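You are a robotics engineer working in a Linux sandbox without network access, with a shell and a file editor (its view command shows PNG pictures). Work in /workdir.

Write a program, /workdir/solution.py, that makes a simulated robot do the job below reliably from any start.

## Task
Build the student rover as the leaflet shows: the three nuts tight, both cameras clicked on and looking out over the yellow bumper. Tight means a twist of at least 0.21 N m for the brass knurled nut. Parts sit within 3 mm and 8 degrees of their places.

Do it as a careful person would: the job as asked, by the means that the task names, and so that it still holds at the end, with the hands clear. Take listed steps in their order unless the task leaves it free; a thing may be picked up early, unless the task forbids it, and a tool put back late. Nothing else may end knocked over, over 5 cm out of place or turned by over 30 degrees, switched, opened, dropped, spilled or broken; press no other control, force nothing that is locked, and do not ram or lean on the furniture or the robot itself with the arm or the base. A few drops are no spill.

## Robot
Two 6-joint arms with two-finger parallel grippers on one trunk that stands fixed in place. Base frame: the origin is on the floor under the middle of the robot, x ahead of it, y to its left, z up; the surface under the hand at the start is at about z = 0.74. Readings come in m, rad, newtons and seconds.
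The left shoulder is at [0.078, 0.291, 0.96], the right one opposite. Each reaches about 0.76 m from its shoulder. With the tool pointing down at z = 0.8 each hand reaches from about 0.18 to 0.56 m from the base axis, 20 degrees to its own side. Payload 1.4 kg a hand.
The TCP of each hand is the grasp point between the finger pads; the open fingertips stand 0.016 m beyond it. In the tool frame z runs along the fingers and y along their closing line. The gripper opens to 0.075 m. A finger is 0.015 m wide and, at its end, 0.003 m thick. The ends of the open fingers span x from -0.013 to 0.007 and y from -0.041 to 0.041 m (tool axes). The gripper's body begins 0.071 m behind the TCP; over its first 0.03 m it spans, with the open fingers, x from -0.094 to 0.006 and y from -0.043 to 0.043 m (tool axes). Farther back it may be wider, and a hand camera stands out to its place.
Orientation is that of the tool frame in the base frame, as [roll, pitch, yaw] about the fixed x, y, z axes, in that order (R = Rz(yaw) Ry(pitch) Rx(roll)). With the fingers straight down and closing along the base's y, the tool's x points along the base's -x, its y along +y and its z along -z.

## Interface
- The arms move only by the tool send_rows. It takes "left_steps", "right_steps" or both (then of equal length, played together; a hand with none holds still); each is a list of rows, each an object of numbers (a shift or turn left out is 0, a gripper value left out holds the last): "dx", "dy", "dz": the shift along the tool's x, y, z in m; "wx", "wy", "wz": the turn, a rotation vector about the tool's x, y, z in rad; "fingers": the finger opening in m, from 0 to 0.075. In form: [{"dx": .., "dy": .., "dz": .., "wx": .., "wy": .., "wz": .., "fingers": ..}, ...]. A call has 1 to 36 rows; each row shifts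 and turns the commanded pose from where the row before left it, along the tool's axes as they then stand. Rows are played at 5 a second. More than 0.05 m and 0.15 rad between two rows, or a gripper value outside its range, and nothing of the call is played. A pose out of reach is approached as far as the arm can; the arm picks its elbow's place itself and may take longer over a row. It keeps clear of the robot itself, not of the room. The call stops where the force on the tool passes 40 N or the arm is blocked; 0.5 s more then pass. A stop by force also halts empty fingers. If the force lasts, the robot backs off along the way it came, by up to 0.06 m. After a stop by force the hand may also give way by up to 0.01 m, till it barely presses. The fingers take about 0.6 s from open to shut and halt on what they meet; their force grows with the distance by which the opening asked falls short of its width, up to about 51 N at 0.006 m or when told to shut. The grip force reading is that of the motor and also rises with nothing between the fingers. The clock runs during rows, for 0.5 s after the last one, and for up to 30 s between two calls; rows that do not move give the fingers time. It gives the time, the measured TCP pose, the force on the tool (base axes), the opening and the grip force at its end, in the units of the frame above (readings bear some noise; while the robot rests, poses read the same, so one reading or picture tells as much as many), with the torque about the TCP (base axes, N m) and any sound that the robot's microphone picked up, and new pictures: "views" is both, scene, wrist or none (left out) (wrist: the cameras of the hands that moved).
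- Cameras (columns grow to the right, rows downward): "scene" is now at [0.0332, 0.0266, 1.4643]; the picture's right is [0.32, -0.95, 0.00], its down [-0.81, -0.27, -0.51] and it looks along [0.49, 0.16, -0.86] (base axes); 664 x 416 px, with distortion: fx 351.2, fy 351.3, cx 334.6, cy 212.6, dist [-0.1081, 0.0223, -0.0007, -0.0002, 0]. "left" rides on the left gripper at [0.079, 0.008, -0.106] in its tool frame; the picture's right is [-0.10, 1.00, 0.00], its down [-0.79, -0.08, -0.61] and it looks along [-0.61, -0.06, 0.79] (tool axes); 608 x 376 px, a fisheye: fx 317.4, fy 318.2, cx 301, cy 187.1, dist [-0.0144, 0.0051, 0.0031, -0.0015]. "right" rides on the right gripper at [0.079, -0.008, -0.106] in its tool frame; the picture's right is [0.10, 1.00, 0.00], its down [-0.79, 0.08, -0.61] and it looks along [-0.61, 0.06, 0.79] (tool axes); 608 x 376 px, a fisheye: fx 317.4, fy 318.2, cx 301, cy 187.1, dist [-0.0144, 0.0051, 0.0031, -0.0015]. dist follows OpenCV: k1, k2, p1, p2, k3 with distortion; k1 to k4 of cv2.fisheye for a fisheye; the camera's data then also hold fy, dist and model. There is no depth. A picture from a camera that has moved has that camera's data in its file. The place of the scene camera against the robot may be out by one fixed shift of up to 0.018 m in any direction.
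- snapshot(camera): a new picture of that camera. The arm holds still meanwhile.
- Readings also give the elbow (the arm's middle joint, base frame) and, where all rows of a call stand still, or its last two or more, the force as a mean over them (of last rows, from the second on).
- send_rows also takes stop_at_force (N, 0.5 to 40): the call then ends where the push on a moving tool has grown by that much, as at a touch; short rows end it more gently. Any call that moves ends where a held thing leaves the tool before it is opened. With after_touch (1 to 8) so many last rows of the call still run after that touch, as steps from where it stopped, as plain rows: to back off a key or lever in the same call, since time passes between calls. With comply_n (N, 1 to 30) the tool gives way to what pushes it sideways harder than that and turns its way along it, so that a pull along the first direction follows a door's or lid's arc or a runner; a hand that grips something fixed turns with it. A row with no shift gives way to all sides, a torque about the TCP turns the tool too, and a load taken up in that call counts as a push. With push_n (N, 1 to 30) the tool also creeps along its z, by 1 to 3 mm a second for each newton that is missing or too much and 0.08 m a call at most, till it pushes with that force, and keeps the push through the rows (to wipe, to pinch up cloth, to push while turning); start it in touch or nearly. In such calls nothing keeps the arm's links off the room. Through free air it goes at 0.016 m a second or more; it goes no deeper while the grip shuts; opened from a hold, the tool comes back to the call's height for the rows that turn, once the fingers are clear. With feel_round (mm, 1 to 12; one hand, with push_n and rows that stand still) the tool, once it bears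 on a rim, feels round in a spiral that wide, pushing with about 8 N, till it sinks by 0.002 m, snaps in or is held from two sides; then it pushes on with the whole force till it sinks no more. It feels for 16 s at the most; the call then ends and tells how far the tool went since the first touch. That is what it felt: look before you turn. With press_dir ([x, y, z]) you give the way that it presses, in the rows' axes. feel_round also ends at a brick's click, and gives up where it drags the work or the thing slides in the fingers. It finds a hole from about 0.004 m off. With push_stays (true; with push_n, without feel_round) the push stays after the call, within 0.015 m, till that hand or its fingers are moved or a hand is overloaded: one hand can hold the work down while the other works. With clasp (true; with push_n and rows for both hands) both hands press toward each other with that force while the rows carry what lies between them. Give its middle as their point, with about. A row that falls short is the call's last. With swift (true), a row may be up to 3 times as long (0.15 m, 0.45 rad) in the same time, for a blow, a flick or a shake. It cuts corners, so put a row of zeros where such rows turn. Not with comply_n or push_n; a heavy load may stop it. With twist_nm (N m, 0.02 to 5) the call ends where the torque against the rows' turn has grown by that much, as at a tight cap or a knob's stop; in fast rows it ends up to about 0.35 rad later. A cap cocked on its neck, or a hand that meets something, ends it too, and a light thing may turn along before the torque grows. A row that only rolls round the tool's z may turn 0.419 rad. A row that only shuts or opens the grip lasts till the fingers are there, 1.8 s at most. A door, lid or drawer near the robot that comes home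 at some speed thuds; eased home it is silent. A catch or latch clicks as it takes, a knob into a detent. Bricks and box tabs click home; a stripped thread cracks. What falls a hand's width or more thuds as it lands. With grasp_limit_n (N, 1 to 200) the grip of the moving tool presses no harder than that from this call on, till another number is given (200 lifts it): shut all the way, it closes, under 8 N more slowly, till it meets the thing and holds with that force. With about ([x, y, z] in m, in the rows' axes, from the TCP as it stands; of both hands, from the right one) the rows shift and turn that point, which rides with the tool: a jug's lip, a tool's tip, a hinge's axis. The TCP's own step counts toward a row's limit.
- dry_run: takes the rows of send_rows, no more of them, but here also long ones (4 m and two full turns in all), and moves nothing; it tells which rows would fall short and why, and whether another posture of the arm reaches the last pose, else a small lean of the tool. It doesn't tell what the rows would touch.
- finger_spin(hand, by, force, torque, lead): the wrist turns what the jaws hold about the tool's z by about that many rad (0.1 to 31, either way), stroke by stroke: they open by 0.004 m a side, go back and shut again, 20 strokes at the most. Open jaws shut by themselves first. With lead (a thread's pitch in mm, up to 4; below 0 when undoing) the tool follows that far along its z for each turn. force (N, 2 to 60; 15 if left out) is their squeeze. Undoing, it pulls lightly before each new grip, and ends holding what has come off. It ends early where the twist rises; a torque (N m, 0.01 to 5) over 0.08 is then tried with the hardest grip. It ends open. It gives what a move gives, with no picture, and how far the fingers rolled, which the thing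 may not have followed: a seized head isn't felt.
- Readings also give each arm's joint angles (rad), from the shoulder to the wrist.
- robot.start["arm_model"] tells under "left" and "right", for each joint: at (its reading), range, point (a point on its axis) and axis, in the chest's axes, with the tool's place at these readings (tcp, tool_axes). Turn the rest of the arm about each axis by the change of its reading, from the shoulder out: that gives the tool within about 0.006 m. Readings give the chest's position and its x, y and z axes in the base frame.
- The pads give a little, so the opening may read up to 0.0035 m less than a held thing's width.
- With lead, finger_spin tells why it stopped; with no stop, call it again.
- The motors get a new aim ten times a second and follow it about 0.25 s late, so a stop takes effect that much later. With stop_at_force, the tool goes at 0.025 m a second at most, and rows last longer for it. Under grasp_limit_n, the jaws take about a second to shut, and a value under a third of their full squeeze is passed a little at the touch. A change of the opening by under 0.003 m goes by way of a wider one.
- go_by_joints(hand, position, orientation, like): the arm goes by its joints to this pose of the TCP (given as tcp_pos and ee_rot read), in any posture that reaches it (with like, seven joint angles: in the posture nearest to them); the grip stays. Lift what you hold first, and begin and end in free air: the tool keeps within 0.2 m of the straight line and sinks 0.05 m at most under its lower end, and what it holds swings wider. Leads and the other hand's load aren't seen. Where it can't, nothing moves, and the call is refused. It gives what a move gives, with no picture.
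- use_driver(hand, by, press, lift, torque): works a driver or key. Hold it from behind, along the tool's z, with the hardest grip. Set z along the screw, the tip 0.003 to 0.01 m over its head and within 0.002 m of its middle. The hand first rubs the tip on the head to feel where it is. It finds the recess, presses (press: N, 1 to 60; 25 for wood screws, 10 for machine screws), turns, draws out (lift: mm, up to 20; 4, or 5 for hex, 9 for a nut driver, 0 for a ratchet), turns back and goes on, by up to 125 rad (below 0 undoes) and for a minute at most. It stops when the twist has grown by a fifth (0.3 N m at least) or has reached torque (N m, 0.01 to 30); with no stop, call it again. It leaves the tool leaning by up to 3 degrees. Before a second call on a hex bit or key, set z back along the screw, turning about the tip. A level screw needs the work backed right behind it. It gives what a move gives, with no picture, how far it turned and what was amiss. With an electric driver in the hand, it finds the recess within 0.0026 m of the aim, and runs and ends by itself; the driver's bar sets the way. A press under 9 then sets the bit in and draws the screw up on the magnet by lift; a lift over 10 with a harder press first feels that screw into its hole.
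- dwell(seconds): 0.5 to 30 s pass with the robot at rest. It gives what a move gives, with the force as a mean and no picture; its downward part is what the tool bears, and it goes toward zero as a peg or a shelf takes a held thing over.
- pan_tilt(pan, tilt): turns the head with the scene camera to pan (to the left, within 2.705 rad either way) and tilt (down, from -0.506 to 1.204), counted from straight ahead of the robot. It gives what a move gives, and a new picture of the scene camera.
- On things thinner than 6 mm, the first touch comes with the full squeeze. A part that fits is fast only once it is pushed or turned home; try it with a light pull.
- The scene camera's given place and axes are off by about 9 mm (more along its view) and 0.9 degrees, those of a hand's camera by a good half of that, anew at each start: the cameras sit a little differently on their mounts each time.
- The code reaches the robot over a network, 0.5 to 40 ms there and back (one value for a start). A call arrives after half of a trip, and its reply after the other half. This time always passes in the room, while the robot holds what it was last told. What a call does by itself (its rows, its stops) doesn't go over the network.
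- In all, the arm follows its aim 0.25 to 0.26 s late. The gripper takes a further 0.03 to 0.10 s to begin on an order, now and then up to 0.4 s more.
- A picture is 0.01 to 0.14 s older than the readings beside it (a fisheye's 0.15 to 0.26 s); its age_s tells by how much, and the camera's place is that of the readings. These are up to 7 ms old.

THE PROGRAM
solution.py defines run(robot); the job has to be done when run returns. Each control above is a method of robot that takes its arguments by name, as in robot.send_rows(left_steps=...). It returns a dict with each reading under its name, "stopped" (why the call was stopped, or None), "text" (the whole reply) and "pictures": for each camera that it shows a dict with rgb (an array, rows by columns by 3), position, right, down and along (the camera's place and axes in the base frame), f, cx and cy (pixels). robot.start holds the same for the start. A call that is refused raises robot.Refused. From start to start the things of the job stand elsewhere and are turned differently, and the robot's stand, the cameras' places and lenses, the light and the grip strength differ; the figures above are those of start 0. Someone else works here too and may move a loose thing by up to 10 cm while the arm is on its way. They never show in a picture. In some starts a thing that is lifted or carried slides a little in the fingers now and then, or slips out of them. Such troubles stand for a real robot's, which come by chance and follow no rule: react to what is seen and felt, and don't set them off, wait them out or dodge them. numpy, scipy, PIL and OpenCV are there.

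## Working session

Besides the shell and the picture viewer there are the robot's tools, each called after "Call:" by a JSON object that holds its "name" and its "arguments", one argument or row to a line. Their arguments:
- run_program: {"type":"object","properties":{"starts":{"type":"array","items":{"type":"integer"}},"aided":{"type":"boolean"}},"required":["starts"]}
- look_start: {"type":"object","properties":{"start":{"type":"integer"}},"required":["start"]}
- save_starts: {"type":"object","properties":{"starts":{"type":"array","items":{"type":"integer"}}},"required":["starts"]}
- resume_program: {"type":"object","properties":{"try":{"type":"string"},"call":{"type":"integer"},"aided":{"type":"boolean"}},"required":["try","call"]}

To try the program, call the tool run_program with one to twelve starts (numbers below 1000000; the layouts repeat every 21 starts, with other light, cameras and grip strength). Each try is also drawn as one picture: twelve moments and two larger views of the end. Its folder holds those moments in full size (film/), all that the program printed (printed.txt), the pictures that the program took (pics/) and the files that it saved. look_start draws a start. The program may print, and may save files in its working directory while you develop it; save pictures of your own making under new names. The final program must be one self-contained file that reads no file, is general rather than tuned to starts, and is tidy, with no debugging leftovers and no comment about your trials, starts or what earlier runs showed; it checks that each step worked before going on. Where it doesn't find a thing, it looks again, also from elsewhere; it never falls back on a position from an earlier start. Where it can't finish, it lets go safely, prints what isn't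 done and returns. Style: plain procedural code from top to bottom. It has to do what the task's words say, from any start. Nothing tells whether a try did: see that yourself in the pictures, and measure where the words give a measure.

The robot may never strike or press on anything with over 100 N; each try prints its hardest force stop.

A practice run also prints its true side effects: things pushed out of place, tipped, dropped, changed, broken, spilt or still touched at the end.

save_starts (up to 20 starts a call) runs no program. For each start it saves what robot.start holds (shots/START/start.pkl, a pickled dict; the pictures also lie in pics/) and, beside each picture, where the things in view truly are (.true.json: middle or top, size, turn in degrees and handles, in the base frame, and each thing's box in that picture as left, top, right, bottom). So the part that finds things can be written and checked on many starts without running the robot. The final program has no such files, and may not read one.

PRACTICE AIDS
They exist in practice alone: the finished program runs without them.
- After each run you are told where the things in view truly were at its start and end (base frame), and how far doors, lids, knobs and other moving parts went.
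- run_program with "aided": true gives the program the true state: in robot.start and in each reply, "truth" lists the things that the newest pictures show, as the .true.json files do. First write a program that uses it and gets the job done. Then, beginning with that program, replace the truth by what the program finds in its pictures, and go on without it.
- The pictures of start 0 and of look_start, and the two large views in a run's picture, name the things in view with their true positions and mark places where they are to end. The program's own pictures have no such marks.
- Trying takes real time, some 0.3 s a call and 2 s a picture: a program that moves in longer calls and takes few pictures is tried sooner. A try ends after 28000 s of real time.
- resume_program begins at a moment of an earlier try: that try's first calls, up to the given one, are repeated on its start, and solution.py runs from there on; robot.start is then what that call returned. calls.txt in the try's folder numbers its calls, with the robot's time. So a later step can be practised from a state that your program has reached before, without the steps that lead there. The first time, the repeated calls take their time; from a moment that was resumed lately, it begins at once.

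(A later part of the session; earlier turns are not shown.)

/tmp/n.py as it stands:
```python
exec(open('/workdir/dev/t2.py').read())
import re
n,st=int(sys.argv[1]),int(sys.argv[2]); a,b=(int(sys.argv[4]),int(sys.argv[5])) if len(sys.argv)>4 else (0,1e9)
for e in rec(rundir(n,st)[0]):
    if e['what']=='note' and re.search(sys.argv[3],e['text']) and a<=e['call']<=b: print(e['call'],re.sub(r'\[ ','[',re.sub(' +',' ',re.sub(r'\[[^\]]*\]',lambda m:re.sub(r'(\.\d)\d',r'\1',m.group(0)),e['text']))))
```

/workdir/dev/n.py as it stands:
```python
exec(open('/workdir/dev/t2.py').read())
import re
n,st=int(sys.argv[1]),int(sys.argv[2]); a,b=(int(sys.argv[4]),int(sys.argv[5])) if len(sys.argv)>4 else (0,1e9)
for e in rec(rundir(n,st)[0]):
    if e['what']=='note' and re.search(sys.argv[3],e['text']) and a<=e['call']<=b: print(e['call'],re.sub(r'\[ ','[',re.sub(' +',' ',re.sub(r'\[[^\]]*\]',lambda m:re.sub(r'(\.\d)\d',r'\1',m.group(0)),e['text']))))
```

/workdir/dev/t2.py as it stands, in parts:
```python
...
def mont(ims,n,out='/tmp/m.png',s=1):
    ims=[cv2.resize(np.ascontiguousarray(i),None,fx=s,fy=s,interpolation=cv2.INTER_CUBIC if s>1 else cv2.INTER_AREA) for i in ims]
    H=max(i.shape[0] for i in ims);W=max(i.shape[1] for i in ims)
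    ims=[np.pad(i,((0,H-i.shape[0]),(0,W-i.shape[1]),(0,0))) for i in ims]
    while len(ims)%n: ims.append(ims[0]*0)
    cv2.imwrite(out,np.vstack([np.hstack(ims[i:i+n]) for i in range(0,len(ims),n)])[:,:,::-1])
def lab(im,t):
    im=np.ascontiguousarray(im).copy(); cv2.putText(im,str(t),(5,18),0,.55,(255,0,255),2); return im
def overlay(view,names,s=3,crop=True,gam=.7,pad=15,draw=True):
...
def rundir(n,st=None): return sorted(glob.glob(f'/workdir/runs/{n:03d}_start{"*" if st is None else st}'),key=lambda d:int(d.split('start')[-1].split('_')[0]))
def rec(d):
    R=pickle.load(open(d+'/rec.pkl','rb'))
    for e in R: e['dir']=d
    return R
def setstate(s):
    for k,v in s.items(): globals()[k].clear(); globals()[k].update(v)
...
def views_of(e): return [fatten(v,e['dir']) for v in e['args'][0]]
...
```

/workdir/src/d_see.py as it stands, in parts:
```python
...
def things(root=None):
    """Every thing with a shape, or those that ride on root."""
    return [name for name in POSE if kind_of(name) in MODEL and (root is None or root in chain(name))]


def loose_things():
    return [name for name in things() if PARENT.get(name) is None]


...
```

Call:
{"name": "run_program", "arguments": {
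  "starts": [5,7,8,9,10,11,13,18],
  "aided": true
}}

```text
start 5: the program ran to its end; ended at 89 s after 52 calls; force stops 0; side effects: none; picture: runs/015_start5/film.png
truly, at the start (base frame, m): round drive base middle [0.479, 0.215, 0.826], turned -73.0 degrees; blue battery pack middle [0.434, 0.045, 0.755], turned -89.0 degrees; blue battery pack middle [0.452, -0.027, 0.755], turned -97.0 degrees; short black post middle [0.534, 0.02, 0.774], turned -90.0 degrees; long silver post middle [0.586, 0.02, 0.782], turned -90.0 degrees; short black post middle [0.534, -0.03, 0.774], turned -90.0 degrees; long silver post middle [0.586, -0.03, 0.782], turned -90.0 degrees; short black post middle [0.534, -0.08, 0.774], turned -90.0 degrees; long silver post middle [0.586, -0.08, 0.782], turned -90.0 degrees; plywood deck middle [0.335, 0.472, 0.748], turned -91.0 degrees; mini computer middle [0.469, -0.119, 0.754], turned -93.0 degrees; black top deck middle [0.532, 0.483, 0.75], turned -90.0 degrees; mast rod middle [0.534, -0.13, 0.789], turned -90.0 degrees; mast rod middle [0.586, -0.13, 0.789], turned -90.0 degrees; red crossbar middle [0.306, 0.224, 0.751], turned -92.0 degrees; brass knurled nut middle [0.356, 0.044, 0.748], turned -145.0 degrees
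truly, at the end (base frame, m): round drive base middle [0.479, 0.215, 0.826], turned -73.0 degrees; blue battery pack middle [0.434, 0.045, 0.755], turned -89.0 degrees; blue battery pack middle [0.452, -0.027, 0.755], turned -97.0 degrees; short black post middle [0.534, 0.02, 0.774], turned -90.0 degrees; long silver post middle [0.586, 0.02, 0.782], turned -90.0 degrees; short black post middle [0.534, -0.03, 0.774], turned -90.0 degrees; long silver post middle [0.586, -0.03, 0.782], turned -90.0 degrees; short black post middle [0.534, -0.08, 0.774], turned -90.0 degrees; long silver post middle [0.586, -0.08, 0.782], turned -90.0 degrees; plywood deck middle [0.335, 0.472, 0.748], turned -91.0 degrees; mini computer middle [0.469, -0.119, 0.754], turned -93.0 degrees; black top deck middle [0.532, 0.483, 0.75], turned -90.0 degrees; mast rod middle [0.534, -0.13, 0.789], turned -90.0 degrees; mast rod middle [0.586, -0.13, 0.789], turned -90.0 degrees; red crossbar middle [0.306, 0.224, 0.751], turned -92.0 degrees; brass knurled nut middle [0.356, 0.044, 0.748], turned -145.0 degrees

start 7: the program ran to its end; ended at 92 s after 52 calls; force stops 0; side effects: none; picture: runs/015_start7/film.png
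truly, at the start (base frame, m): round drive base middle [0.461, 0.235, 0.826], turned -85.0 degrees; blue battery pack middle [0.432, 0.068, 0.755], turned -96.0 degrees; blue battery pack middle [0.456, -0.027, 0.755], turned -104.0 degrees; short black post middle [0.534, 0.02, 0.774], turned -90.0 degrees; long silver post middle [0.586, 0.02, 0.782], turned -90.0 degrees; short black post middle [0.534, -0.03, 0.774], turned -90.0 degrees; long silver post middle [0.586, -0.03, 0.782], turned -90.0 degrees; short black post middle [0.534, -0.08, 0.774], turned -90.0 degrees; long silver post middle [0.586, -0.08, 0.782], turned -90.0 degrees; plywood deck middle [0.363, 0.497, 0.748], turned -84.0 degrees; mini computer middle [0.467, -0.135, 0.754], turned -95.0 degrees; black top deck middle [0.546, 0.476, 0.75], turned -79.0 degrees; mast rod middle [0.534, -0.13, 0.789], turned -90.0 degrees; mast rod middle [0.586, -0.13, 0.789], turned -90.0 degrees; red crossbar middle [0.297, 0.291, 0.751], turned -107.0 degrees; brass knurled nut middle [0.339, 0.069, 0.748], turned 161.0 degrees
truly, at the end (base frame, m): round drive base middle [0.461, 0.235, 0.826], turned -85.0 degrees; blue battery pack middle [0.432, 0.068, 0.755], turned -96.0 degrees; blue battery pack middle [0.456, -0.027, 0.755], turned -104.0 degrees; short black post middle [0.534, 0.02, 0.774], turned -90.0 degrees; long silver post middle [0.586, 0.02, 0.782], turned -90.0 degrees; short black post middle [0.534, -0.03, 0.774], turned -90.0 degrees; long silver post middle [0.586, -0.03, 0.782], turned -90.0 degrees; short black post middle [0.534, -0.08, 0.774], turned -90.0 degrees; long silver post middle [0.586, -0.08, 0.782], turned -90.0 degrees; plywood deck middle [0.363,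 0.497, 0.748], turned -84.0 degrees; mini computer middle [0.467, -0.135, 0.754], turned -95.0 degrees; black top deck middle [0.546, 0.476, 0.75], turned -79.0 degrees; mast rod middle [0.534, -0.13, 0.789], turned -90.0 degrees; mast rod middle [0.586, -0.13, 0.789], turned -90.0 degrees; red crossbar middle [0.297, 0.291, 0.751], turned -107.0 degrees; brass knurled nut middle [0.339, 0.069, 0.748], turned 161.0 degrees

start 8: the program ran to its end; ended at 36 s after 18 calls; force stops 0; side effects: none; picture: runs/015_start8/film.png
truly, at the start (base frame, m): round drive base middle [0.494, 0.189, 0.826], turned -90.0 degrees; blue battery pack middle [0.45, 0.045, 0.755], turned -90.0 degrees; blue battery pack middle [0.459, -0.026, 0.755], turned -104.0 degrees; short black post middle [0.534, 0.02, 0.774], turned -90.0 degrees; long silver post middle [0.586, 0.02, 0.782], turned -90.0 degrees; short black post middle [0.534, -0.03, 0.774], turned -90.0 degrees; long silver post middle [0.586, -0.03, 0.782], turned -90.0 degrees; short black post middle [0.534, -0.08, 0.774], turned -90.0 degrees; long silver post middle [0.586, -0.08, 0.782], turned -90.0 degrees; plywood deck middle [0.355, 0.476, 0.748], turned -83.0 degrees; mini computer middle [0.452, -0.153, 0.754], turned -90.0 degrees; black top deck middle [0.527, 0.473, 0.75], turned -88.0 degrees; mast rod middle [0.534, -0.13, 0.789], turned -90.0 degrees; mast rod middle [0.586, -0.13, 0.789], turned -90.0 degrees; red crossbar middle [0.318, 0.278, 0.751], turned -65.0 degrees; brass knurled nut middle [0.297, 0.059, 0.748], turned 163.0 degrees
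truly, at the end (base frame, m): round drive base middle [0.494, 0.189, 0.826], turned -90.0 degrees; blue battery pack middle [0.45, 0.045, 0.755], turned -90.0 degrees; blue battery pack middle [0.459, -0.026, 0.755], turned -104.0 degrees; short black post middle [0.534, 0.02, 0.774], turned -90.0 degrees; long silver post middle [0.586, 0.02, 0.782], turned -90.0 degrees; short black post middle [0.534, -0.03, 0.774], turned -90.0 degrees; long silver post middle [0.586, -0.03, 0.782], turned -90.0 degrees; short black post middle [0.534, -0.08, 0.774], turned -90.0 degrees; long silver post middle [0.586, -0.08, 0.782], turned -90.0 degrees; plywood deck middle [0.355, 0.476, 0.748], turned -83.0 degrees; mini computer middle [0.452, -0.153, 0.754], turned -90.0 degrees; black top deck middle [0.527, 0.473, 0.75], turned -88.0 degrees; mast rod middle [0.534, -0.13, 0.789], turned -90.0 degrees; mast rod middle [0.586, -0.13, 0.789], turned -90.0 degrees; red crossbar middle [0.318, 0.278, 0.751], turned -65.0 degrees; brass knurled nut middle [0.297, 0.059, 0.748], turned 163.0 degrees
) @ pointing(yaw, pitch))
    ~~~~~~~~~~~~~^^^^^^^^^^^^^^^^^^^^^^^^^^^^^^^^^^^^^^^^^^^^^^^^^^^^^^^^^^^^^^^^^^^^^^^^^^^^^^^
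  File "solution.py", line 1190, in g
    e['result']=f(*a,**k); return e['result']
                ~^^^^^^^^
  File "solution.py", line 860, in take_bearings
    travel(hand, T)
    ~~~~~~^^^^^^^^^
  File "solution.py", line 786, in travel
    raise Trouble(f'the {hand} arm cannot reach {T[:3, 3].round(3)}')
<run_path>.Trouble: the left arm cannot reach [ 0.42 -0.03  0.9 ]

start 9: the program ran to its end; ended at 102 s after 62 calls; force stops 0; side effects: none; picture: runs/015_start9/film.png
truly, at the start (base frame, m): round drive base middle [0.508, 0.216, 0.826], turned -72.0 degrees; blue battery pack middle [0.438, 0.037, 0.755], turned -96.0 degrees; blue battery pack middle [0.449, -0.021, 0.755], turned -97.0 degrees; short black post middle [0.534, 0.02, 0.774], turned -90.0 degrees; long silver post middle [0.586, 0.02, 0.782], turned -90.0 degrees; short black post middle [0.534, -0.03, 0.774], turned -90.0 degrees; long silver post middle [0.586, -0.03, 0.782], turned -90.0 degrees; short black post middle [0.534, -0.08, 0.774], turned -90.0 degrees; long silver post middle [0.586, -0.08, 0.782], turned -90.0 degrees; plywood deck middle [0.356, 0.523, 0.748], turned -86.0 degrees; mini computer middle [0.428, -0.146, 0.754], turned -100.0 degrees; black top deck middle [0.541, 0.485, 0.75], turned -95.0 degrees; mast rod middle [0.534, -0.13, 0.789], turned -90.0 degrees; mast rod middle [0.586, -0.13, 0.789], turned -90.0 degrees; red crossbar middle [0.314, 0.299, 0.751], turned -104.0 degrees; brass knurled nut middle [0.316, 0.074, 0.748], turned 175.0 degrees
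truly, at the end (base frame, m): round drive base middle [0.508, 0.216, 0.826], turned -72.0 degrees; blue battery pack middle [0.438, 0.037, 0.755], turned -96.0 degrees; blue battery pack middle [0.449, -0.021, 0.755], turned -97.0 degrees; short black post middle [0.534, 0.02, 0.774], turned -90.0 degrees; long silver post middle [0.586, 0.02, 0.782], turned -90.0 degrees; short black post middle [0.534, -0.03, 0.774], turned -90.0 degrees; long silver post middle [0.586, -0.03, 0.782], turned -90.0 degrees; short black post middle [0.534, -0.08, 0.774], turned -90.0 degrees; long silver post middle [0.586, -0.08, 0.782], turned -90.0 degrees; plywood deck middle [0.356, 0.523, 0.748], turned -86.0 degrees; mini computer middle [0.428, -0.146, 0.754], turned -100.0 degrees; black top deck middle [0.541, 0.485, 0.75], turned -95.0 degrees; mast rod middle [0.534, -0.13, 0.789], turned -90.0 degrees; mast rod middle [0.586, -0.13, 0.789], turned -90.0 degrees; red crossbar middle [0.314, 0.299, 0.751], turned -104.0 degrees; brass knurled nut middle [0.316, 0.074, 0.748], turned 175.0 degrees

start 10: the program ran to its end; ended at 40 s after 18 calls; force stops 0; side effects: none; picture: runs/015_start10/film.png
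truly, at the start (base frame, m): round drive base middle [0.463, 0.196, 0.826], turned -94.0 degrees; blue battery pack middle [0.442, 0.044, 0.755], turned -90.0 degrees; blue battery pack middle [0.453, -0.02, 0.755], turned -99.0 degrees; short black post middle [0.534, 0.02, 0.774], turned -90.0 degrees; long silver post middle [0.586, 0.02, 0.782], turned -90.0 degrees; short black post middle [0.534, -0.03, 0.774], turned -90.0 degrees; long silver post middle [0.586, -0.03, 0.782], turned -90.0 degrees; short black post middle [0.534, -0.08, 0.774], turned -90.0 degrees; long silver post middle [0.586, -0.08, 0.782], turned -90.0 degrees; plywood deck middle [0.354, 0.446, 0.748], turned -91.0 degrees; mini computer middle [0.422, -0.11, 0.754], turned -86.0 degrees; black top deck middle [0.526, 0.52, 0.75], turned -92.0 degrees; mast rod middle [0.534, -0.13, 0.789], turned -90.0 degrees; mast rod middle [0.586, -0.13, 0.789], turned -90.0 degrees; red crossbar middle [0.297, 0.267, 0.751], turned -71.0 degrees; brass knurled nut middle [0.308, 0.033, 0.748], turned 156.0 degrees
truly, at the end (base frame, m): round drive base middle [0.463, 0.196, 0.826], turned -94.0 degrees; blue battery pack middle [0.442, 0.044, 0.755], turned -90.0 degrees; blue battery pack middle [0.453, -0.02, 0.755], turned -99.0 degrees; short black post middle [0.534, 0.02, 0.774], turned -90.0 degrees; long silver post middle [0.586, 0.02, 0.782], turned -90.0 degrees; short black post middle [0.534, -0.03, 0.774], turned -90.0 degrees; long silver post middle [0.586, -0.03, 0.782], turned -90.0 degrees; short black post middle [0.534, -0.08, 0.774], turned -90.0 degrees; long silver post middle [0.586, -0.08, 0.782], turned -90.0 degrees; plywood deck middle [0.354, 0.446,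 0.748], turned -91.0 degrees; mini computer middle [0.422, -0.11, 0.754], turned -86.0 degrees; black top deck middle [0.526, 0.52, 0.75], turned -92.0 degrees; mast rod middle [0.534, -0.13, 0.789], turned -90.0 degrees; mast rod middle [0.586, -0.13, 0.789], turned -90.0 degrees; red crossbar middle [0.297, 0.267, 0.751], turned -71.0 degrees; brass knurled nut middle [0.308, 0.033, 0.748], turned 156.0 degrees
) @ pointing(yaw, pitch))
    ~~~~~~~~~~~~~^^^^^^^^^^^^^^^^^^^^^^^^^^^^^^^^^^^^^^^^^^^^^^^^^^^^^^^^^^^^^^^^^^^^^^^^^^^^^^^
  File "solution.py", line 1190, in g
    e['result']=f(*a,**k); return e['result']
                ~^^^^^^^^
  File "solution.py", line 860, in take_bearings
    travel(hand, T)
    ~~~~~~^^^^^^^^^
  File "solution.py", line 786, in travel
    raise Trouble(f'the {hand} arm cannot reach {T[:3, 3].round(3)}')
<run_path>.Trouble: the left arm cannot reach [ 0.39 -0.02  0.9 ]

start 11: the program ran to its end; ended at 90 s after 52 calls; force stops 0; side effects: none; picture: runs/015_start11/film.png
truly, at the start (base frame, m): round drive base middle [0.466, 0.231, 0.826], turned -92.0 degrees; blue battery pack middle [0.452, 0.068, 0.755], turned -92.0 degrees; blue battery pack middle [0.444, 0.011, 0.755], turned -96.0 degrees; short black post middle [0.534, 0.02, 0.774], turned -90.0 degrees; long silver post middle [0.586, 0.02, 0.782], turned -90.0 degrees; short black post middle [0.534, -0.03, 0.774], turned -90.0 degrees; long silver post middle [0.586, -0.03, 0.782], turned -90.0 degrees; short black post middle [0.534, -0.08, 0.774], turned -90.0 degrees; long silver post middle [0.586, -0.08, 0.782], turned -90.0 degrees; plywood deck middle [0.346, 0.504, 0.748], turned -85.0 degrees; mini computer middle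 [0.453, -0.087, 0.754], turned -78.0 degrees; black top deck middle [0.533, 0.521, 0.75], turned -79.0 degrees; mast rod middle [0.534, -0.13, 0.789], turned -90.0 degrees; mast rod middle [0.586, -0.13, 0.789], turned -90.0 degrees; red crossbar middle [0.3, 0.203, 0.751], turned -82.0 degrees; brass knurled nut middle [0.361, 0.034, 0.748], turned -180.0 degrees
truly, at the end (base frame, m): round drive base middle [0.466, 0.231, 0.826], turned -92.0 degrees; blue battery pack middle [0.452, 0.068, 0.755], turned -92.0 degrees; blue battery pack middle [0.444, 0.011, 0.755], turned -96.0 degrees; short black post middle [0.534, 0.02, 0.774], turned -90.0 degrees; long silver post middle [0.586, 0.02, 0.782], turned -90.0 degrees; short black post middle [0.534, -0.03, 0.774], turned -90.0 degrees; long silver post middle [0.586, -0.03, 0.782], turned -90.0 degrees; short black post middle [0.534, -0.08, 0.774], turned -90.0 degrees; long silver post middle [0.586, -0.08, 0.782], turned -90.0 degrees; plywood deck middle [0.346, 0.504, 0.748], turned -85.0 degrees; mini computer middle [0.453, -0.087, 0.754], turned -78.0 degrees; black top deck middle [0.533, 0.521, 0.75], turned -79.0 degrees; mast rod middle [0.534, -0.13, 0.789], turned -90.0 degrees; mast rod middle [0.586, -0.13, 0.789], turned -90.0 degrees; red crossbar middle [0.3, 0.203, 0.751], turned -82.0 degrees; brass knurled nut middle [0.361, 0.034, 0.748], turned -180.0 degrees

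start 13: the program ran to its end; ended at 38 s after 18 calls; force stops 0; side effects: none; picture: runs/015_start13/film.png
truly, at the start (base frame, m): round drive base middle [0.52, 0.232, 0.826], turned -94.0 degrees; blue battery pack middle [0.441, 0.048, 0.755], turned -88.0 degrees; blue battery pack middle [0.455, -0.023, 0.755], turned -98.0 degrees; short black post middle [0.534, 0.02, 0.774], turned -90.0 degrees; long silver post middle [0.586, 0.02, 0.782], turned -90.0 degrees; short black post middle [0.534, -0.03, 0.774], turned -90.0 degrees; long silver post middle [0.586, -0.03, 0.782], turned -90.0 degrees; short black post middle [0.534, -0.08, 0.774], turned -90.0 degrees; long silver post middle [0.586, -0.08, 0.782], turned -90.0 degrees; plywood deck middle [0.359, 0.501, 0.748], turned -82.0 degrees; mini computer middle [0.466, -0.153, 0.754], turned -91.0 degrees; black top deck middle [0.538, 0.468, 0.75], turned -88.0 degrees; mast rod middle [0.534, -0.13, 0.789], turned -90.0 degrees; mast rod middle [0.586, -0.13, 0.789], turned -90.0 degrees; red crossbar middle [0.359, 0.226, 0.751], turned -81.0 degrees; brass knurled nut middle [0.359, 0.038, 0.748], turned 177.0 degrees
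truly, at the end (base frame, m): round drive base middle [0.52, 0.232, 0.826], turned -94.0 degrees; blue battery pack middle [0.441, 0.048, 0.755], turned -88.0 degrees; blue battery pack middle [0.455, -0.023, 0.755], turned -98.0 degrees; short black post middle [0.534, 0.02, 0.774], turned -90.0 degrees; long silver post middle [0.586, 0.02, 0.782], turned -90.0 degrees; short black post middle [0.534, -0.03, 0.774], turned -90.0 degrees; long silver post middle [0.586, -0.03, 0.782], turned -90.0 degrees; short black post middle [0.534, -0.08, 0.774], turned -90.0 degrees; long silver post middle [0.586, -0.08, 0.782], turned -90.0 degrees; plywood deck middle [0.359, 0.501, 0.748], turned -82.0 degrees; mini computer middle [0.466, -0.153, 0.754], turned -91.0 degrees; black top deck middle [0.538, 0.468, 0.75], turned -88.0 degrees; mast rod middle [0.534, -0.13, 0.789], turned -90.0 degrees; mast rod middle [0.586, -0.13, 0.789], turned -90.0 degrees; red crossbar middle [0.359, 0.226, 0.751], turned -81.0 degrees; brass knurled nut middle [0.359, 0.038, 0.748], turned 177.0 degrees
, y) @ pointing(yaw, pitch))
    ~~~~~~~~~~~~~^^^^^^^^^^^^^^^^^^^^^^^^^^^^^^^^^^^^^^^^^^^^^^^^^^^^^^^^^^^^^^^^^^^^^^^^^^^^^^^
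  File "solution.py", line 1190, in g
    e['result']=f(*a,**k); return e['result']
                ~^^^^^^^^
  File "solution.py", line 860, in take_bearings
    travel(hand, T)
    ~~~~~~^^^^^^^^^
  File "solution.py", line 786, in travel
    raise Trouble(f'the {hand} arm cannot reach {T[:3, 3].round(3)}')
<run_path>.Trouble: the left arm cannot reach [0.45 0.01 0.9 ]

start 18: the program ran to its end; ended at 11 s after 9 calls; force stops 0; side effects: none; picture: runs/015_start18/film.png
truly, at the start (base frame, m): round drive base middle [0.481, 0.209, 0.826], turned -93.0 degrees; blue battery pack middle [0.461, 0.043, 0.755], turned -87.0 degrees; blue battery pack middle [0.44, -0.015, 0.755], turned -93.0 degrees; short black post middle [0.534, 0.02, 0.774], turned -90.0 degrees; long silver post middle [0.586, 0.02, 0.782], turned -90.0 degrees; short black post middle [0.534, -0.03, 0.774], turned -90.0 degrees; long silver post middle [0.586, -0.03, 0.782], turned -90.0 degrees; short black post middle [0.534, -0.08, 0.774], turned -90.0 degrees; long silver post middle [0.586, -0.08, 0.782], turned -90.0 degrees; plywood deck middle [0.341, 0.463, 0.748], turned -94.0 degrees; mini computer middle [0.458, -0.123, 0.754], turned -112.0 degrees; black top deck middle [0.531, 0.455, 0.75], turned -82.0 degrees; mast rod middle [0.534, -0.13, 0.789], turned -90.0 degrees; mast rod middle [0.586, -0.13, 0.789], turned -90.0 degrees; red crossbar middle [0.32, 0.278, 0.751], turned -110.0 degrees; brass knurled nut middle [0.377, 0.041, 0.748], turned 174.0 degrees
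truly, at the end (base frame, m): round drive base middle [0.481, 0.209, 0.826], turned -93.0 degrees; blue battery pack middle [0.461, 0.043, 0.755], turned -87.0 degrees; blue battery pack middle [0.44, -0.015, 0.755], turned -93.0 degrees; short black post middle [0.534, 0.02, 0.774], turned -90.0 degrees; long silver post middle [0.586, 0.02, 0.782], turned -90.0 degrees; short black post middle [0.534, -0.03, 0.774], turned -90.0 degrees; long silver post middle [0.586, -0.03, 0.782], turned -90.0 degrees; short black post middle [0.534, -0.08, 0.774], turned -90.0 degrees; long silver post middle [0.586, -0.08, 0.782], turned -90.0 degrees; plywood deck middle [0.341, 0.463, 0.748], turned -94.0 degrees; mini computer middle [0.458, -0.123, 0.754], turned -112.0 degrees; black top deck middle [0.531, 0.455, 0.75], turned -82.0 degrees; mast rod middle [0.534, -0.13, 0.789], turned -90.0 degrees; mast rod middle [0.586, -0.13, 0.789], turned -90.0 degrees; red crossbar middle [0.32, 0.278, 0.751], turned -110.0 degrees; brass knurled nut middle [0.377, 0.041, 0.748], turned 174.0 degrees
Traceback (most recent call last):
  File "solution.py", line 1208, in run
    try: experiment(_Robot(robot))
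         ~~~~~~~~~~^^^^^^^^^^^^^^^
  File "solution.py", line 1212, in experiment
    survey(robot); checkpoint('survey')
    ~~~~~~^^^^^^^
  File "solution.py", line 917, in survey
    raise Trouble(f'the {kind_of(name)} was not found')
<run_path>.Trouble: the white camera was not found
```

```bash
cd /workdir; cat > /tmp/a.py <<'E'
exec(open('/workdir/dev/t2.py').read())
ims=[]
for d in rundir(15):
    R=rec(d); print(d[-8:],np.round([e['result'] for e in R if e['what']=='take_bearings'],2),[e['text'] for e in R if e['what']=='note'])
    F=[e for e in R if e['what']=='find']; setstate(F[-1]['after']); v=views_of(F[-1])[0]
    ims.append(lab(overlay(v,[n for r in loose_things() for n in things(r)],1.5,False,gam=1)[110:510,200:790],d[-2:]))
mont(ims,3)
E
python3 /tmp/a.py
```

```text
5_start5 [0.68 0.71 0.67 0.65 0.68 0.68 0.69] ['CHECK survey cpu 22 real 103', 'CHECK end cpu 23 real 130']
5_start7 [0.71 0.79 0.67 0.62 0.67 0.67 0.65] ['CHECK survey cpu 21 real 95', 'CHECK end cpu 22 real 126']Traceback (most recent call last):
  File "/tmp/a.py", line 4, in <module>
    R=rec(d); print(d[-8:],np.round([e['result'] for e in R if e['what']=='take_bearings'],2),[e['text'] for e in R if e['what']=='note'])
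                                     ~^^^^^^^^^^
KeyError: 'result'
```

View /tmp/m.png

```text
The path /tmp/m.png does not exist. Please provide a valid path.
```

```bash
cd /workdir; ls; ls src dev; wc -l src/* dev/*.py; cat mk.sh; cat src/a_geom.py src/b_arm.py
```

```text
__pycache__
dev
mk.sh
pics
runs
shots
solution.py
src
start0
dev:
armerr.pkl
armfit.py
c.py
cam.py
cams4.pkl
dims.json
dims.py
dims1.json
e2.py
e3.py
e4.py
e5.py
hooks.py
kin.py
mounts.pkl
mounts2.pkl
mv0.py
n.py
pm.py
shape.py
st.py
t2.py
tl.py
track.py
v.py
x1.py
x2.py
x3.py

src:
a_geom.py
b_arm.py
c_shape.py
d_see.py
e_move.py
f_look.py
g_plan.py
h_work.py
    85 src/a_geom.py
    59 src/b_arm.py
   141 src/c_shape.py
   314 src/d_see.py
   211 src/e_move.py
   114 src/f_look.py
    88 src/g_plan.py
   149 src/h_work.py
    29 dev/armfit.py
    10 dev/c.py
    24 dev/cam.py
    76 dev/dims.py
    43 dev/e2.py
    19 dev/e3.py
    26 dev/e4.py
    32 dev/e5.py
    49 dev/hooks.py
    47 dev/kin.py
    32 dev/mv0.py
     5 dev/n.py
    49 dev/pm.py
    67 dev/shape.py
     6 dev/st.py
    60 dev/t2.py
   119 dev/tl.py
   199 dev/track.py
    14 dev/v.py
     4 dev/x1.py
    35 dev/x2.py
     7 dev/x3.py
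  2113 total
#!/bin/sh
# usage: mk.sh experiment
cd /workdir; cat src/*.py dev/hooks.py dev/$1.py > solution.py; python3 -m py_compile solution.py
"""Builds the student rover as its leaflet shows.

The head camera finds the parts. The hand cameras measure them by fitting models of their edges, which also
calibrates the arms. Each part is then picked, lined up over its place by sight, put in and checked.
"""
import itertools
from math import acos, asin, atan2, cos, degrees, hypot, pi, radians, sin

import cv2
import numpy as np
from scipy.linalg import block_diag
from scipy.optimize import least_squares
from scipy.spatial import ConvexHull, cKDTree
from scipy.spatial.transform import Rotation

MM = 0.001
TABLE = 0.74
HANDS = ('left', 'right')
norm = np.linalg.norm


class Trouble(Exception):
    """A step did not work."""


# ---------------------------------------------------------------- poses

def pose(R=None, p=(0, 0, 0)):
    T = np.eye(4)
    if R is not None:
        T[:3, :3] = R
    T[:3, 3] = p
    return T


def inv(T):
    return pose(T[:3, :3].T, -T[:3, :3].T @ T[:3, 3])


def carry(T, points):
    return np.asarray(points, float) @ T[:3, :3].T + T[:3, 3]


def shift(x=0, y=0, z=0):
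    """A shift in mm."""
    return pose(None, (x * MM, y * MM, z * MM))


def turn(x=0, y=0, z=0):
    """A turn by a rotation vector in degrees."""
    return untwist((0, 0, 0, radians(x), radians(y), radians(z)))


def twist(T):
    return np.concatenate([T[:3, 3], Rotation.from_matrix(T[:3, :3]).as_rotvec()])


def untwist(x):
    return pose(cv2.Rodrigues(np.array(x[3:], float))[0], x[:3])


def gap(A, B):
    """Shift and turn that lead from pose A to pose B, in the base's axes."""
    return twist(pose(B[:3, :3] @ A[:3, :3].T, B[:3, 3] - A[:3, 3]))


def moved(T, x):
    return pose(untwist(x)[:3, :3] @ T[:3, :3], T[:3, 3] + x[:3])


def heading(T):
    return degrees(atan2(T[1, 0], T[0, 0]))


def lean(T):
    return degrees(acos(min(1, T[2, 2])))


def standing(x, y, yaw=0, z=TABLE):
    return pose(turn(z=yaw)[:3, :3], (x, y, z))


def pointing(yaw=0, pitch=0):
    """The tool pointing down, then swung forward by pitch toward the heading yaw."""
    return turn(z=yaw) @ turn(y=180 - pitch)


# ---------------------------------------------------------------- arm model

FOOT = {'left': np.array([.06, .3, .96]), 'right': np.array([.06, -.3, .96])}
LINKS = np.array([(0, 0, 0), (.02, 0, 0), (0, 0, .264), (-.06, 0, .245), (0, 0, .074), (0, 0, 0), (.044, 0, .1662)])
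AXES = np.eye(3)[[2, 1, 1, 1, 0, 2]]
LOW, HIGH = np.array([-2.5, -1.53, .3, -1.53, -1.53, -2.05]), np.array([2.5, 2.05, 3.05, 1.53, 1.53, 2.05])
SAG = np.array([0, .9, 0, 13, 13, 0]) * 1e-3  # rad per N m of the arm's own weight
BIAS = {hand: np.zeros(9) for hand in HANDS}  # offsets of the six joints, and of the arm's foot


def links(hand, q):
    """The tool's pose, and the place and axis of each joint."""
    R, p, places, axes = np.eye(3), FOOT[hand], [], []
    for link, axis, angle in zip(LINKS, AXES, q):
        p = p + R @ link
        places.append(p)
        axes.append(R @ axis)
        R = R @ cv2.Rodrigues(axis * angle)[0]
    return pose(R, p + R @ LINKS[6]), np.array(places), np.array(axes)


def solve(hand, T):
    """Joint angles that put the read tool at T; the elbow is stretched if T is too far."""
    x, y, z = T[:3, 3] - T[:3, :3] @ LINKS[6] - FOOT[hand]
    swing = atan2(y, x)
    R = np.array([[cos(swing), sin(swing), 0], [-sin(swing), cos(swing), 0], [0, 0, 1]]) @ T[:3, :3]
    pitch = atan2(R[0, 2], R[2, 2]) % (2 * pi)
    out, up = hypot(x, y) - LINKS[1, 0] - LINKS[4, 2] * sin(pitch), z - LINKS[4, 2] * cos(pitch)
    a, b, crank = LINKS[2, 2], hypot(*LINKS[3]), atan2(-LINKS[3, 0], LINKS[3, 2])
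    bend = acos(max(-1, min(1, (out * out + up * up - a * a - b * b) / (2 * a * b))))
    shoulder = atan2(out, up) - atan2(b * sin(bend), a + b * cos(bend))
    return np.array([swing, shoulder, bend + crank, pitch - shoulder - bend - crank,
                     -asin(max(-1, min(1, R[1, 2]))), atan2(R[1, 0], R[1, 1])])


def leeway(q):
    """How far the joints are from their ends; below zero, the pose is out of reach."""
    return min((q - LOW).min(), (HIGH - q).min())


def weight_torque(hand, q):
    T, places, axes = links(hand, q)
    middles = np.array([places[1:3].mean(0), places[2:4].mean(0), places[4], carry(T, (-.03, 0, -.1))])
    borne = (np.arange(6)[:, None] <= (1, 2, 3, 5)) * np.array([9.8, 9.8, 4.9, 8.8])
    lever = borne @ middles - borne.sum(1)[:, None] * places
    return axes[:, 1] * lever[:, 0] - axes[:, 0] * lever[:, 1]


def tool_at(hand, q):
    """Where the tool truly is at these joint readings."""
    return pose(None, BIAS[hand][6:]) @ links(hand, q + BIAS[hand][:6] + SAG * weight_torque(hand, q))[0]


def joints_for(hand, T, exact=True):
    """The joint readings at which the tool truly is at T."""
    q = solve(hand, pose(None, -BIAS[hand][6:]) @ T) - BIAS[hand][:6]
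    return q - SAG * weight_torque(hand, q - SAG * weight_torque(hand, q)) if exact else q
```

```bash
cd /workdir; cat src/c_shape.py
```

```text
# ---------------------------------------------------------------- shapes, in mm
# A part's origin is the middle of its underside; lenses, ports and bumper face its -x.

DARK, LIGHT, ANY = (-.58, -.58, -.58), (.58, .58, .58), (0, 0, 0)
BLUE, RED, YELLOW = (-.85, -.2, .5), (.6, -.65, -.45), (.5, .2, -.85)
BEIGE, BLACK, SLATE, SILVER, BRASS = (148, 133, 108), (42, 40, 38), (62, 62, 62), (150, 146, 138), (150, 103, 26)
RODS = ((58, 0), (-30, 75), (-30, -75))
ROUND = ('nut', 'short post', 'long post', 'mast')


def circle(r, x=0, y=0, n=32):
    a = np.arange(n) * 2 * pi / n
    return np.c_[x + r * np.cos(a), y + r * np.sin(a)]


def oblong(a, b, x=0, y=0, r=0):
    """Outline of an a by b rectangle with corners of radius r."""
    return np.array([(x + sx * (a / 2 - r) + r * cos(t), y + sy * (b / 2 - r) + r * sin(t))
                     for k, (sx, sy) in enumerate(((1, 1), (-1, 1), (-1, -1), (1, -1)))
                     for t in (k + np.linspace(0, 1, 6 if r else 1)) * pi / 2])


def level(outline, z):
    return np.c_[outline, np.full(len(outline), float(z))]


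def front(outline, x):
    return level(outline, x)[::-1, [2, 0, 1]]


def prism(outline, z0, z1):
    return np.vstack([level(outline, z0), level(outline, z1)])


def turned(profile, x=0, y=0, n=32):
    return np.vstack([level(circle(r, x, y, n), z) for r, z in profile])


def rounded_box(a, b, z0, z1, r):
    steps = [(r * (1 - cos(t)), r * (1 - sin(t))) for t in np.linspace(0, pi / 2, 4)]
    return np.vstack([prism(oblong(a - 2 * i, b - 2 * i, r=r - i), z0 + k, z1 - k) for i, k in steps])


def solid(points, colour=BLACK, tone=ANY, weight=1.0):
    """A convex body. Its outline counts with this weight; tone tells how its inside differs from the outside."""
    hull = ConvexHull(np.asarray(points, float) * MM)
    points = hull.points[hull.vertices]
    middle = (points.min(0) + points.max(0)) / 2
    planes = hull.equations[np.unique(hull.equations.round(5), axis=0, return_index=True)[1]]
    return dict(points=points, planes=planes, middle=middle, radius=norm(points - middle, axis=1).max(),
                facets=hull.points[hull.simplices], colour=colour, tone=tone, weight=weight)


def patch(points, colour=BLACK, tone=DARK, weight=1.0):
    """A patch on a surface, given counter-clockwise as seen from outside."""
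    return dict(points=np.asarray(points, float) * MM, colour=colour, tone=tone, weight=weight)


def tray(a, b, x, y, z0, z1, tone=LIGHT):
    """Four chamfered walls round an a by b floor."""
    rings = np.array([level(oblong(a + 2 * out, b + 2 * out, x, y), z)
                      for out, z in ((2.95, z1), (1.25, z1), (.2, z1 - 1.8), (0, z0), (3, z0))])
    return [solid(np.vstack(rings[:, [i - 1, i]]), SLATE, weight=0) for i in range(4)] + [
        patch(rings[0], None, tone), patch(rings[1], None, -np.array(tone), .5), patch(rings[2], None, DARK, .5)]


def deck(colour, tone):
    half = [(74.3, 31.8), (1.9, 94), (-41.5, 94), (-65.4, 61.6)]
    plate = solid(prism(np.array(half + [(x, -y) for x, y in half]), 0, 6), colour, tone)
    return [plate] + [patch(level(circle(4.9, x, y), 6), None, ANY) for x, y in RODS]


def part_models():
    angles = np.radians(np.linspace(128, 232, 30))
    bumper = np.c_[np.cos(angles), np.sin(angles)] * 110.7
    base = [solid(turned([(106, 4), (109.6, 8), (109.6, 51.8), (106.1, 55)], n=96), BLACK, DARK, .5),
            patch(np.vstack([level(bumper, 21.8), level(bumper[::-1], 45)]), (135, 100, 20), (.75, .55, -.35))]
    base += tray(66.8, 34.8, -12, 32, 55, 66.1) + tray(66.8, 34.8, -12, -32, 55, 66.1)
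    base += [solid(turned([(3.9, 55), (3.9, 169.5), (3.2, 171)], x, y), SLATE, weight=.5) for x, y in RODS]
    ply = deck((182, 142, 96), ANY) + tray(48.8, 74.8, -7.8, 0, 6, 17, ANY)
    ply += [patch(level(oblong(54.8, 80.8, -7.8), 6), None), patch(level(oblong(48.8, 74.8, -7.8), 6), None, LIGHT)]
    top = deck((58, 55, 48), DARK) + tray(24.8, 88.8, -43.9, 0, 6, 12.4)
    for y in (40, -40):
        top += [solid(prism(circle(10, 14, y), 6, 20), SLATE, weight=0),
                patch(level(circle(10, 14, y), 20), None, LIGHT), patch(level(circle(4.45, 14, y), 20))]
    computer = [solid(rounded_box(48, 74, 0, 28, 3.3), SILVER)]
    computer += [patch(level(oblong(32, 3.2, 0, 6.5 * i), 28), (90, 87, 80), weight=.5) for i in range(-4, 5)]
    computer += [patch(front(oblong(13, 7, 6 + 16.7 * i, 19), -24)) for i in (-1, 0, 1)]
    crossbar = [solid(prism(oblong(20, 104, r=10), 0, 13.6), (155, 42, 35), RED),
                solid(prism(circle(3.5), 13.6, 22), SILVER, weight=.3)]
    crossbar += [patch(level(circle(4.4, 0, y), 13.6)) for y in (40, -40)]
    return {
        'base': base, 'plywood deck': ply, 'top deck': top, 'computer': computer, 'crossbar': crossbar,
        'battery': [solid(rounded_box(65.5, 33.6, 0, 30, 3), (48, 98, 155), BLUE)],
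        'nut': [solid(prism(circle(8), 0, 4), BRASS, weight=0), solid(prism(circle(13.37), 4, 16), BRASS, YELLOW),
                patch(level(circle(13.1), 16), None, LIGHT, .5), patch(level(circle(4.6), 16))],
        'white camera': [solid(prism(circle(10), 0, 11), BLACK, DARK),
                         solid(rounded_box(26, 40, 11, 37, 6), (185, 180, 166)), patch(front(circle(5.5, 0, 24), -13))],
        'black camera': [solid(rounded_box(25, 90, 0, 25, 2.5), BLACK, DARK)] + [
            patch(front(circle(6, y, 12.5), -12.5), SLATE, LIGHT) for y in (30, -30)],
        'rack': [solid(prism(oblong(92.2, 194.3, r=6.3), 0, 14), (100, 98, 98), BLUE)],
        'short post': [solid(prism(circle(7.9), 0, 40), (22, 22, 20), DARK), patch(level(circle(5.1), 40)),
                       patch(level(circle(7.9), 40), None, LIGHT, .5)],
        'long post': [solid(prism(circle(7.95), 0, 55), (128, 122, 114)), patch(level(circle(4.4), 55))],
        'mast': [solid(prism(circle(6.47), 12, 82), SILVER),
                 solid(turned([(3.2, 0), (4, 2), (4, 92), (3.2, 94)]), SILVER)]}


def finger_model(side):
    """One finger, in the tool's axes with the fingers shut."""
    outline = [(-33.4, 0, -23.5), (-6.15, 0, 16), (6.5, 0, 16), (6.5, 2.8, 16), (6.5, 7.65, -10.8), (6.5, 24.1, -50.2),
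               (6.5, 24.1, -64)]
    sections = [level(np.array([(6.3, .6), (6.3, y), (x, y), (x, .6)]), z)
                for x, y, z in ((-6, 2.7, 16), (-25, 7.5, -11), (-47, 19, -38), (-70, 23.7, -50), (-94, 23.7, -66))]
    pieces = [np.vstack(pair) for pair in zip(sections, sections[1:])] + [prism(oblong(100, 24, -44, 12), -66, -55)]
    return [patch(np.array(outline) * (1, side, 1))] + [solid(piece * (1, side, 1), weight=0) for piece in pieces]


MODEL = part_models()
MODEL.update({
    'finger+': finger_model(1), 'finger-': finger_model(-1),
    'palm': [solid(prism(oblong(100, 86, -44), -90, -62), weight=0),
             solid(prism(circle(29, -44, 0, 12), -195, -90), weight=0)],
    'stalk': [solid(prism(oblong(110, 24, 40), -124, -112)), solid(prism(oblong(28, 38, 85), -128, -98))]})


def skin(bodies, spacing):
    """Points all over the surface of the bodies."""
    points = []
    for a, b, c in np.vstack([body['facets'] for body in bodies if 'facets' in body]):
        a, b, c = min((a, b, c), (b, c, a), (c, a, b), key=lambda t: norm(t[1] - t[2]))
        across = np.linspace(b, c, 2 + int(1.5 * norm(c - b) / spacing))
        points.append(np.linspace(a, across, 2 + int(1.5 * norm(b - a) / spacing)).reshape(-1, 3))
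    points = np.vstack(points)
    points = points[np.argsort(-norm(points - points.mean(0), axis=1))]
    return points[np.unique((points / spacing).round() @ (1, 1e3, 1e6), return_index=True)[1]]


SKIN = {kind: skin(bodies, (7 if kind in ('palm', 'stalk') else 4) * MM) for kind, bodies in MODEL.items()}
```

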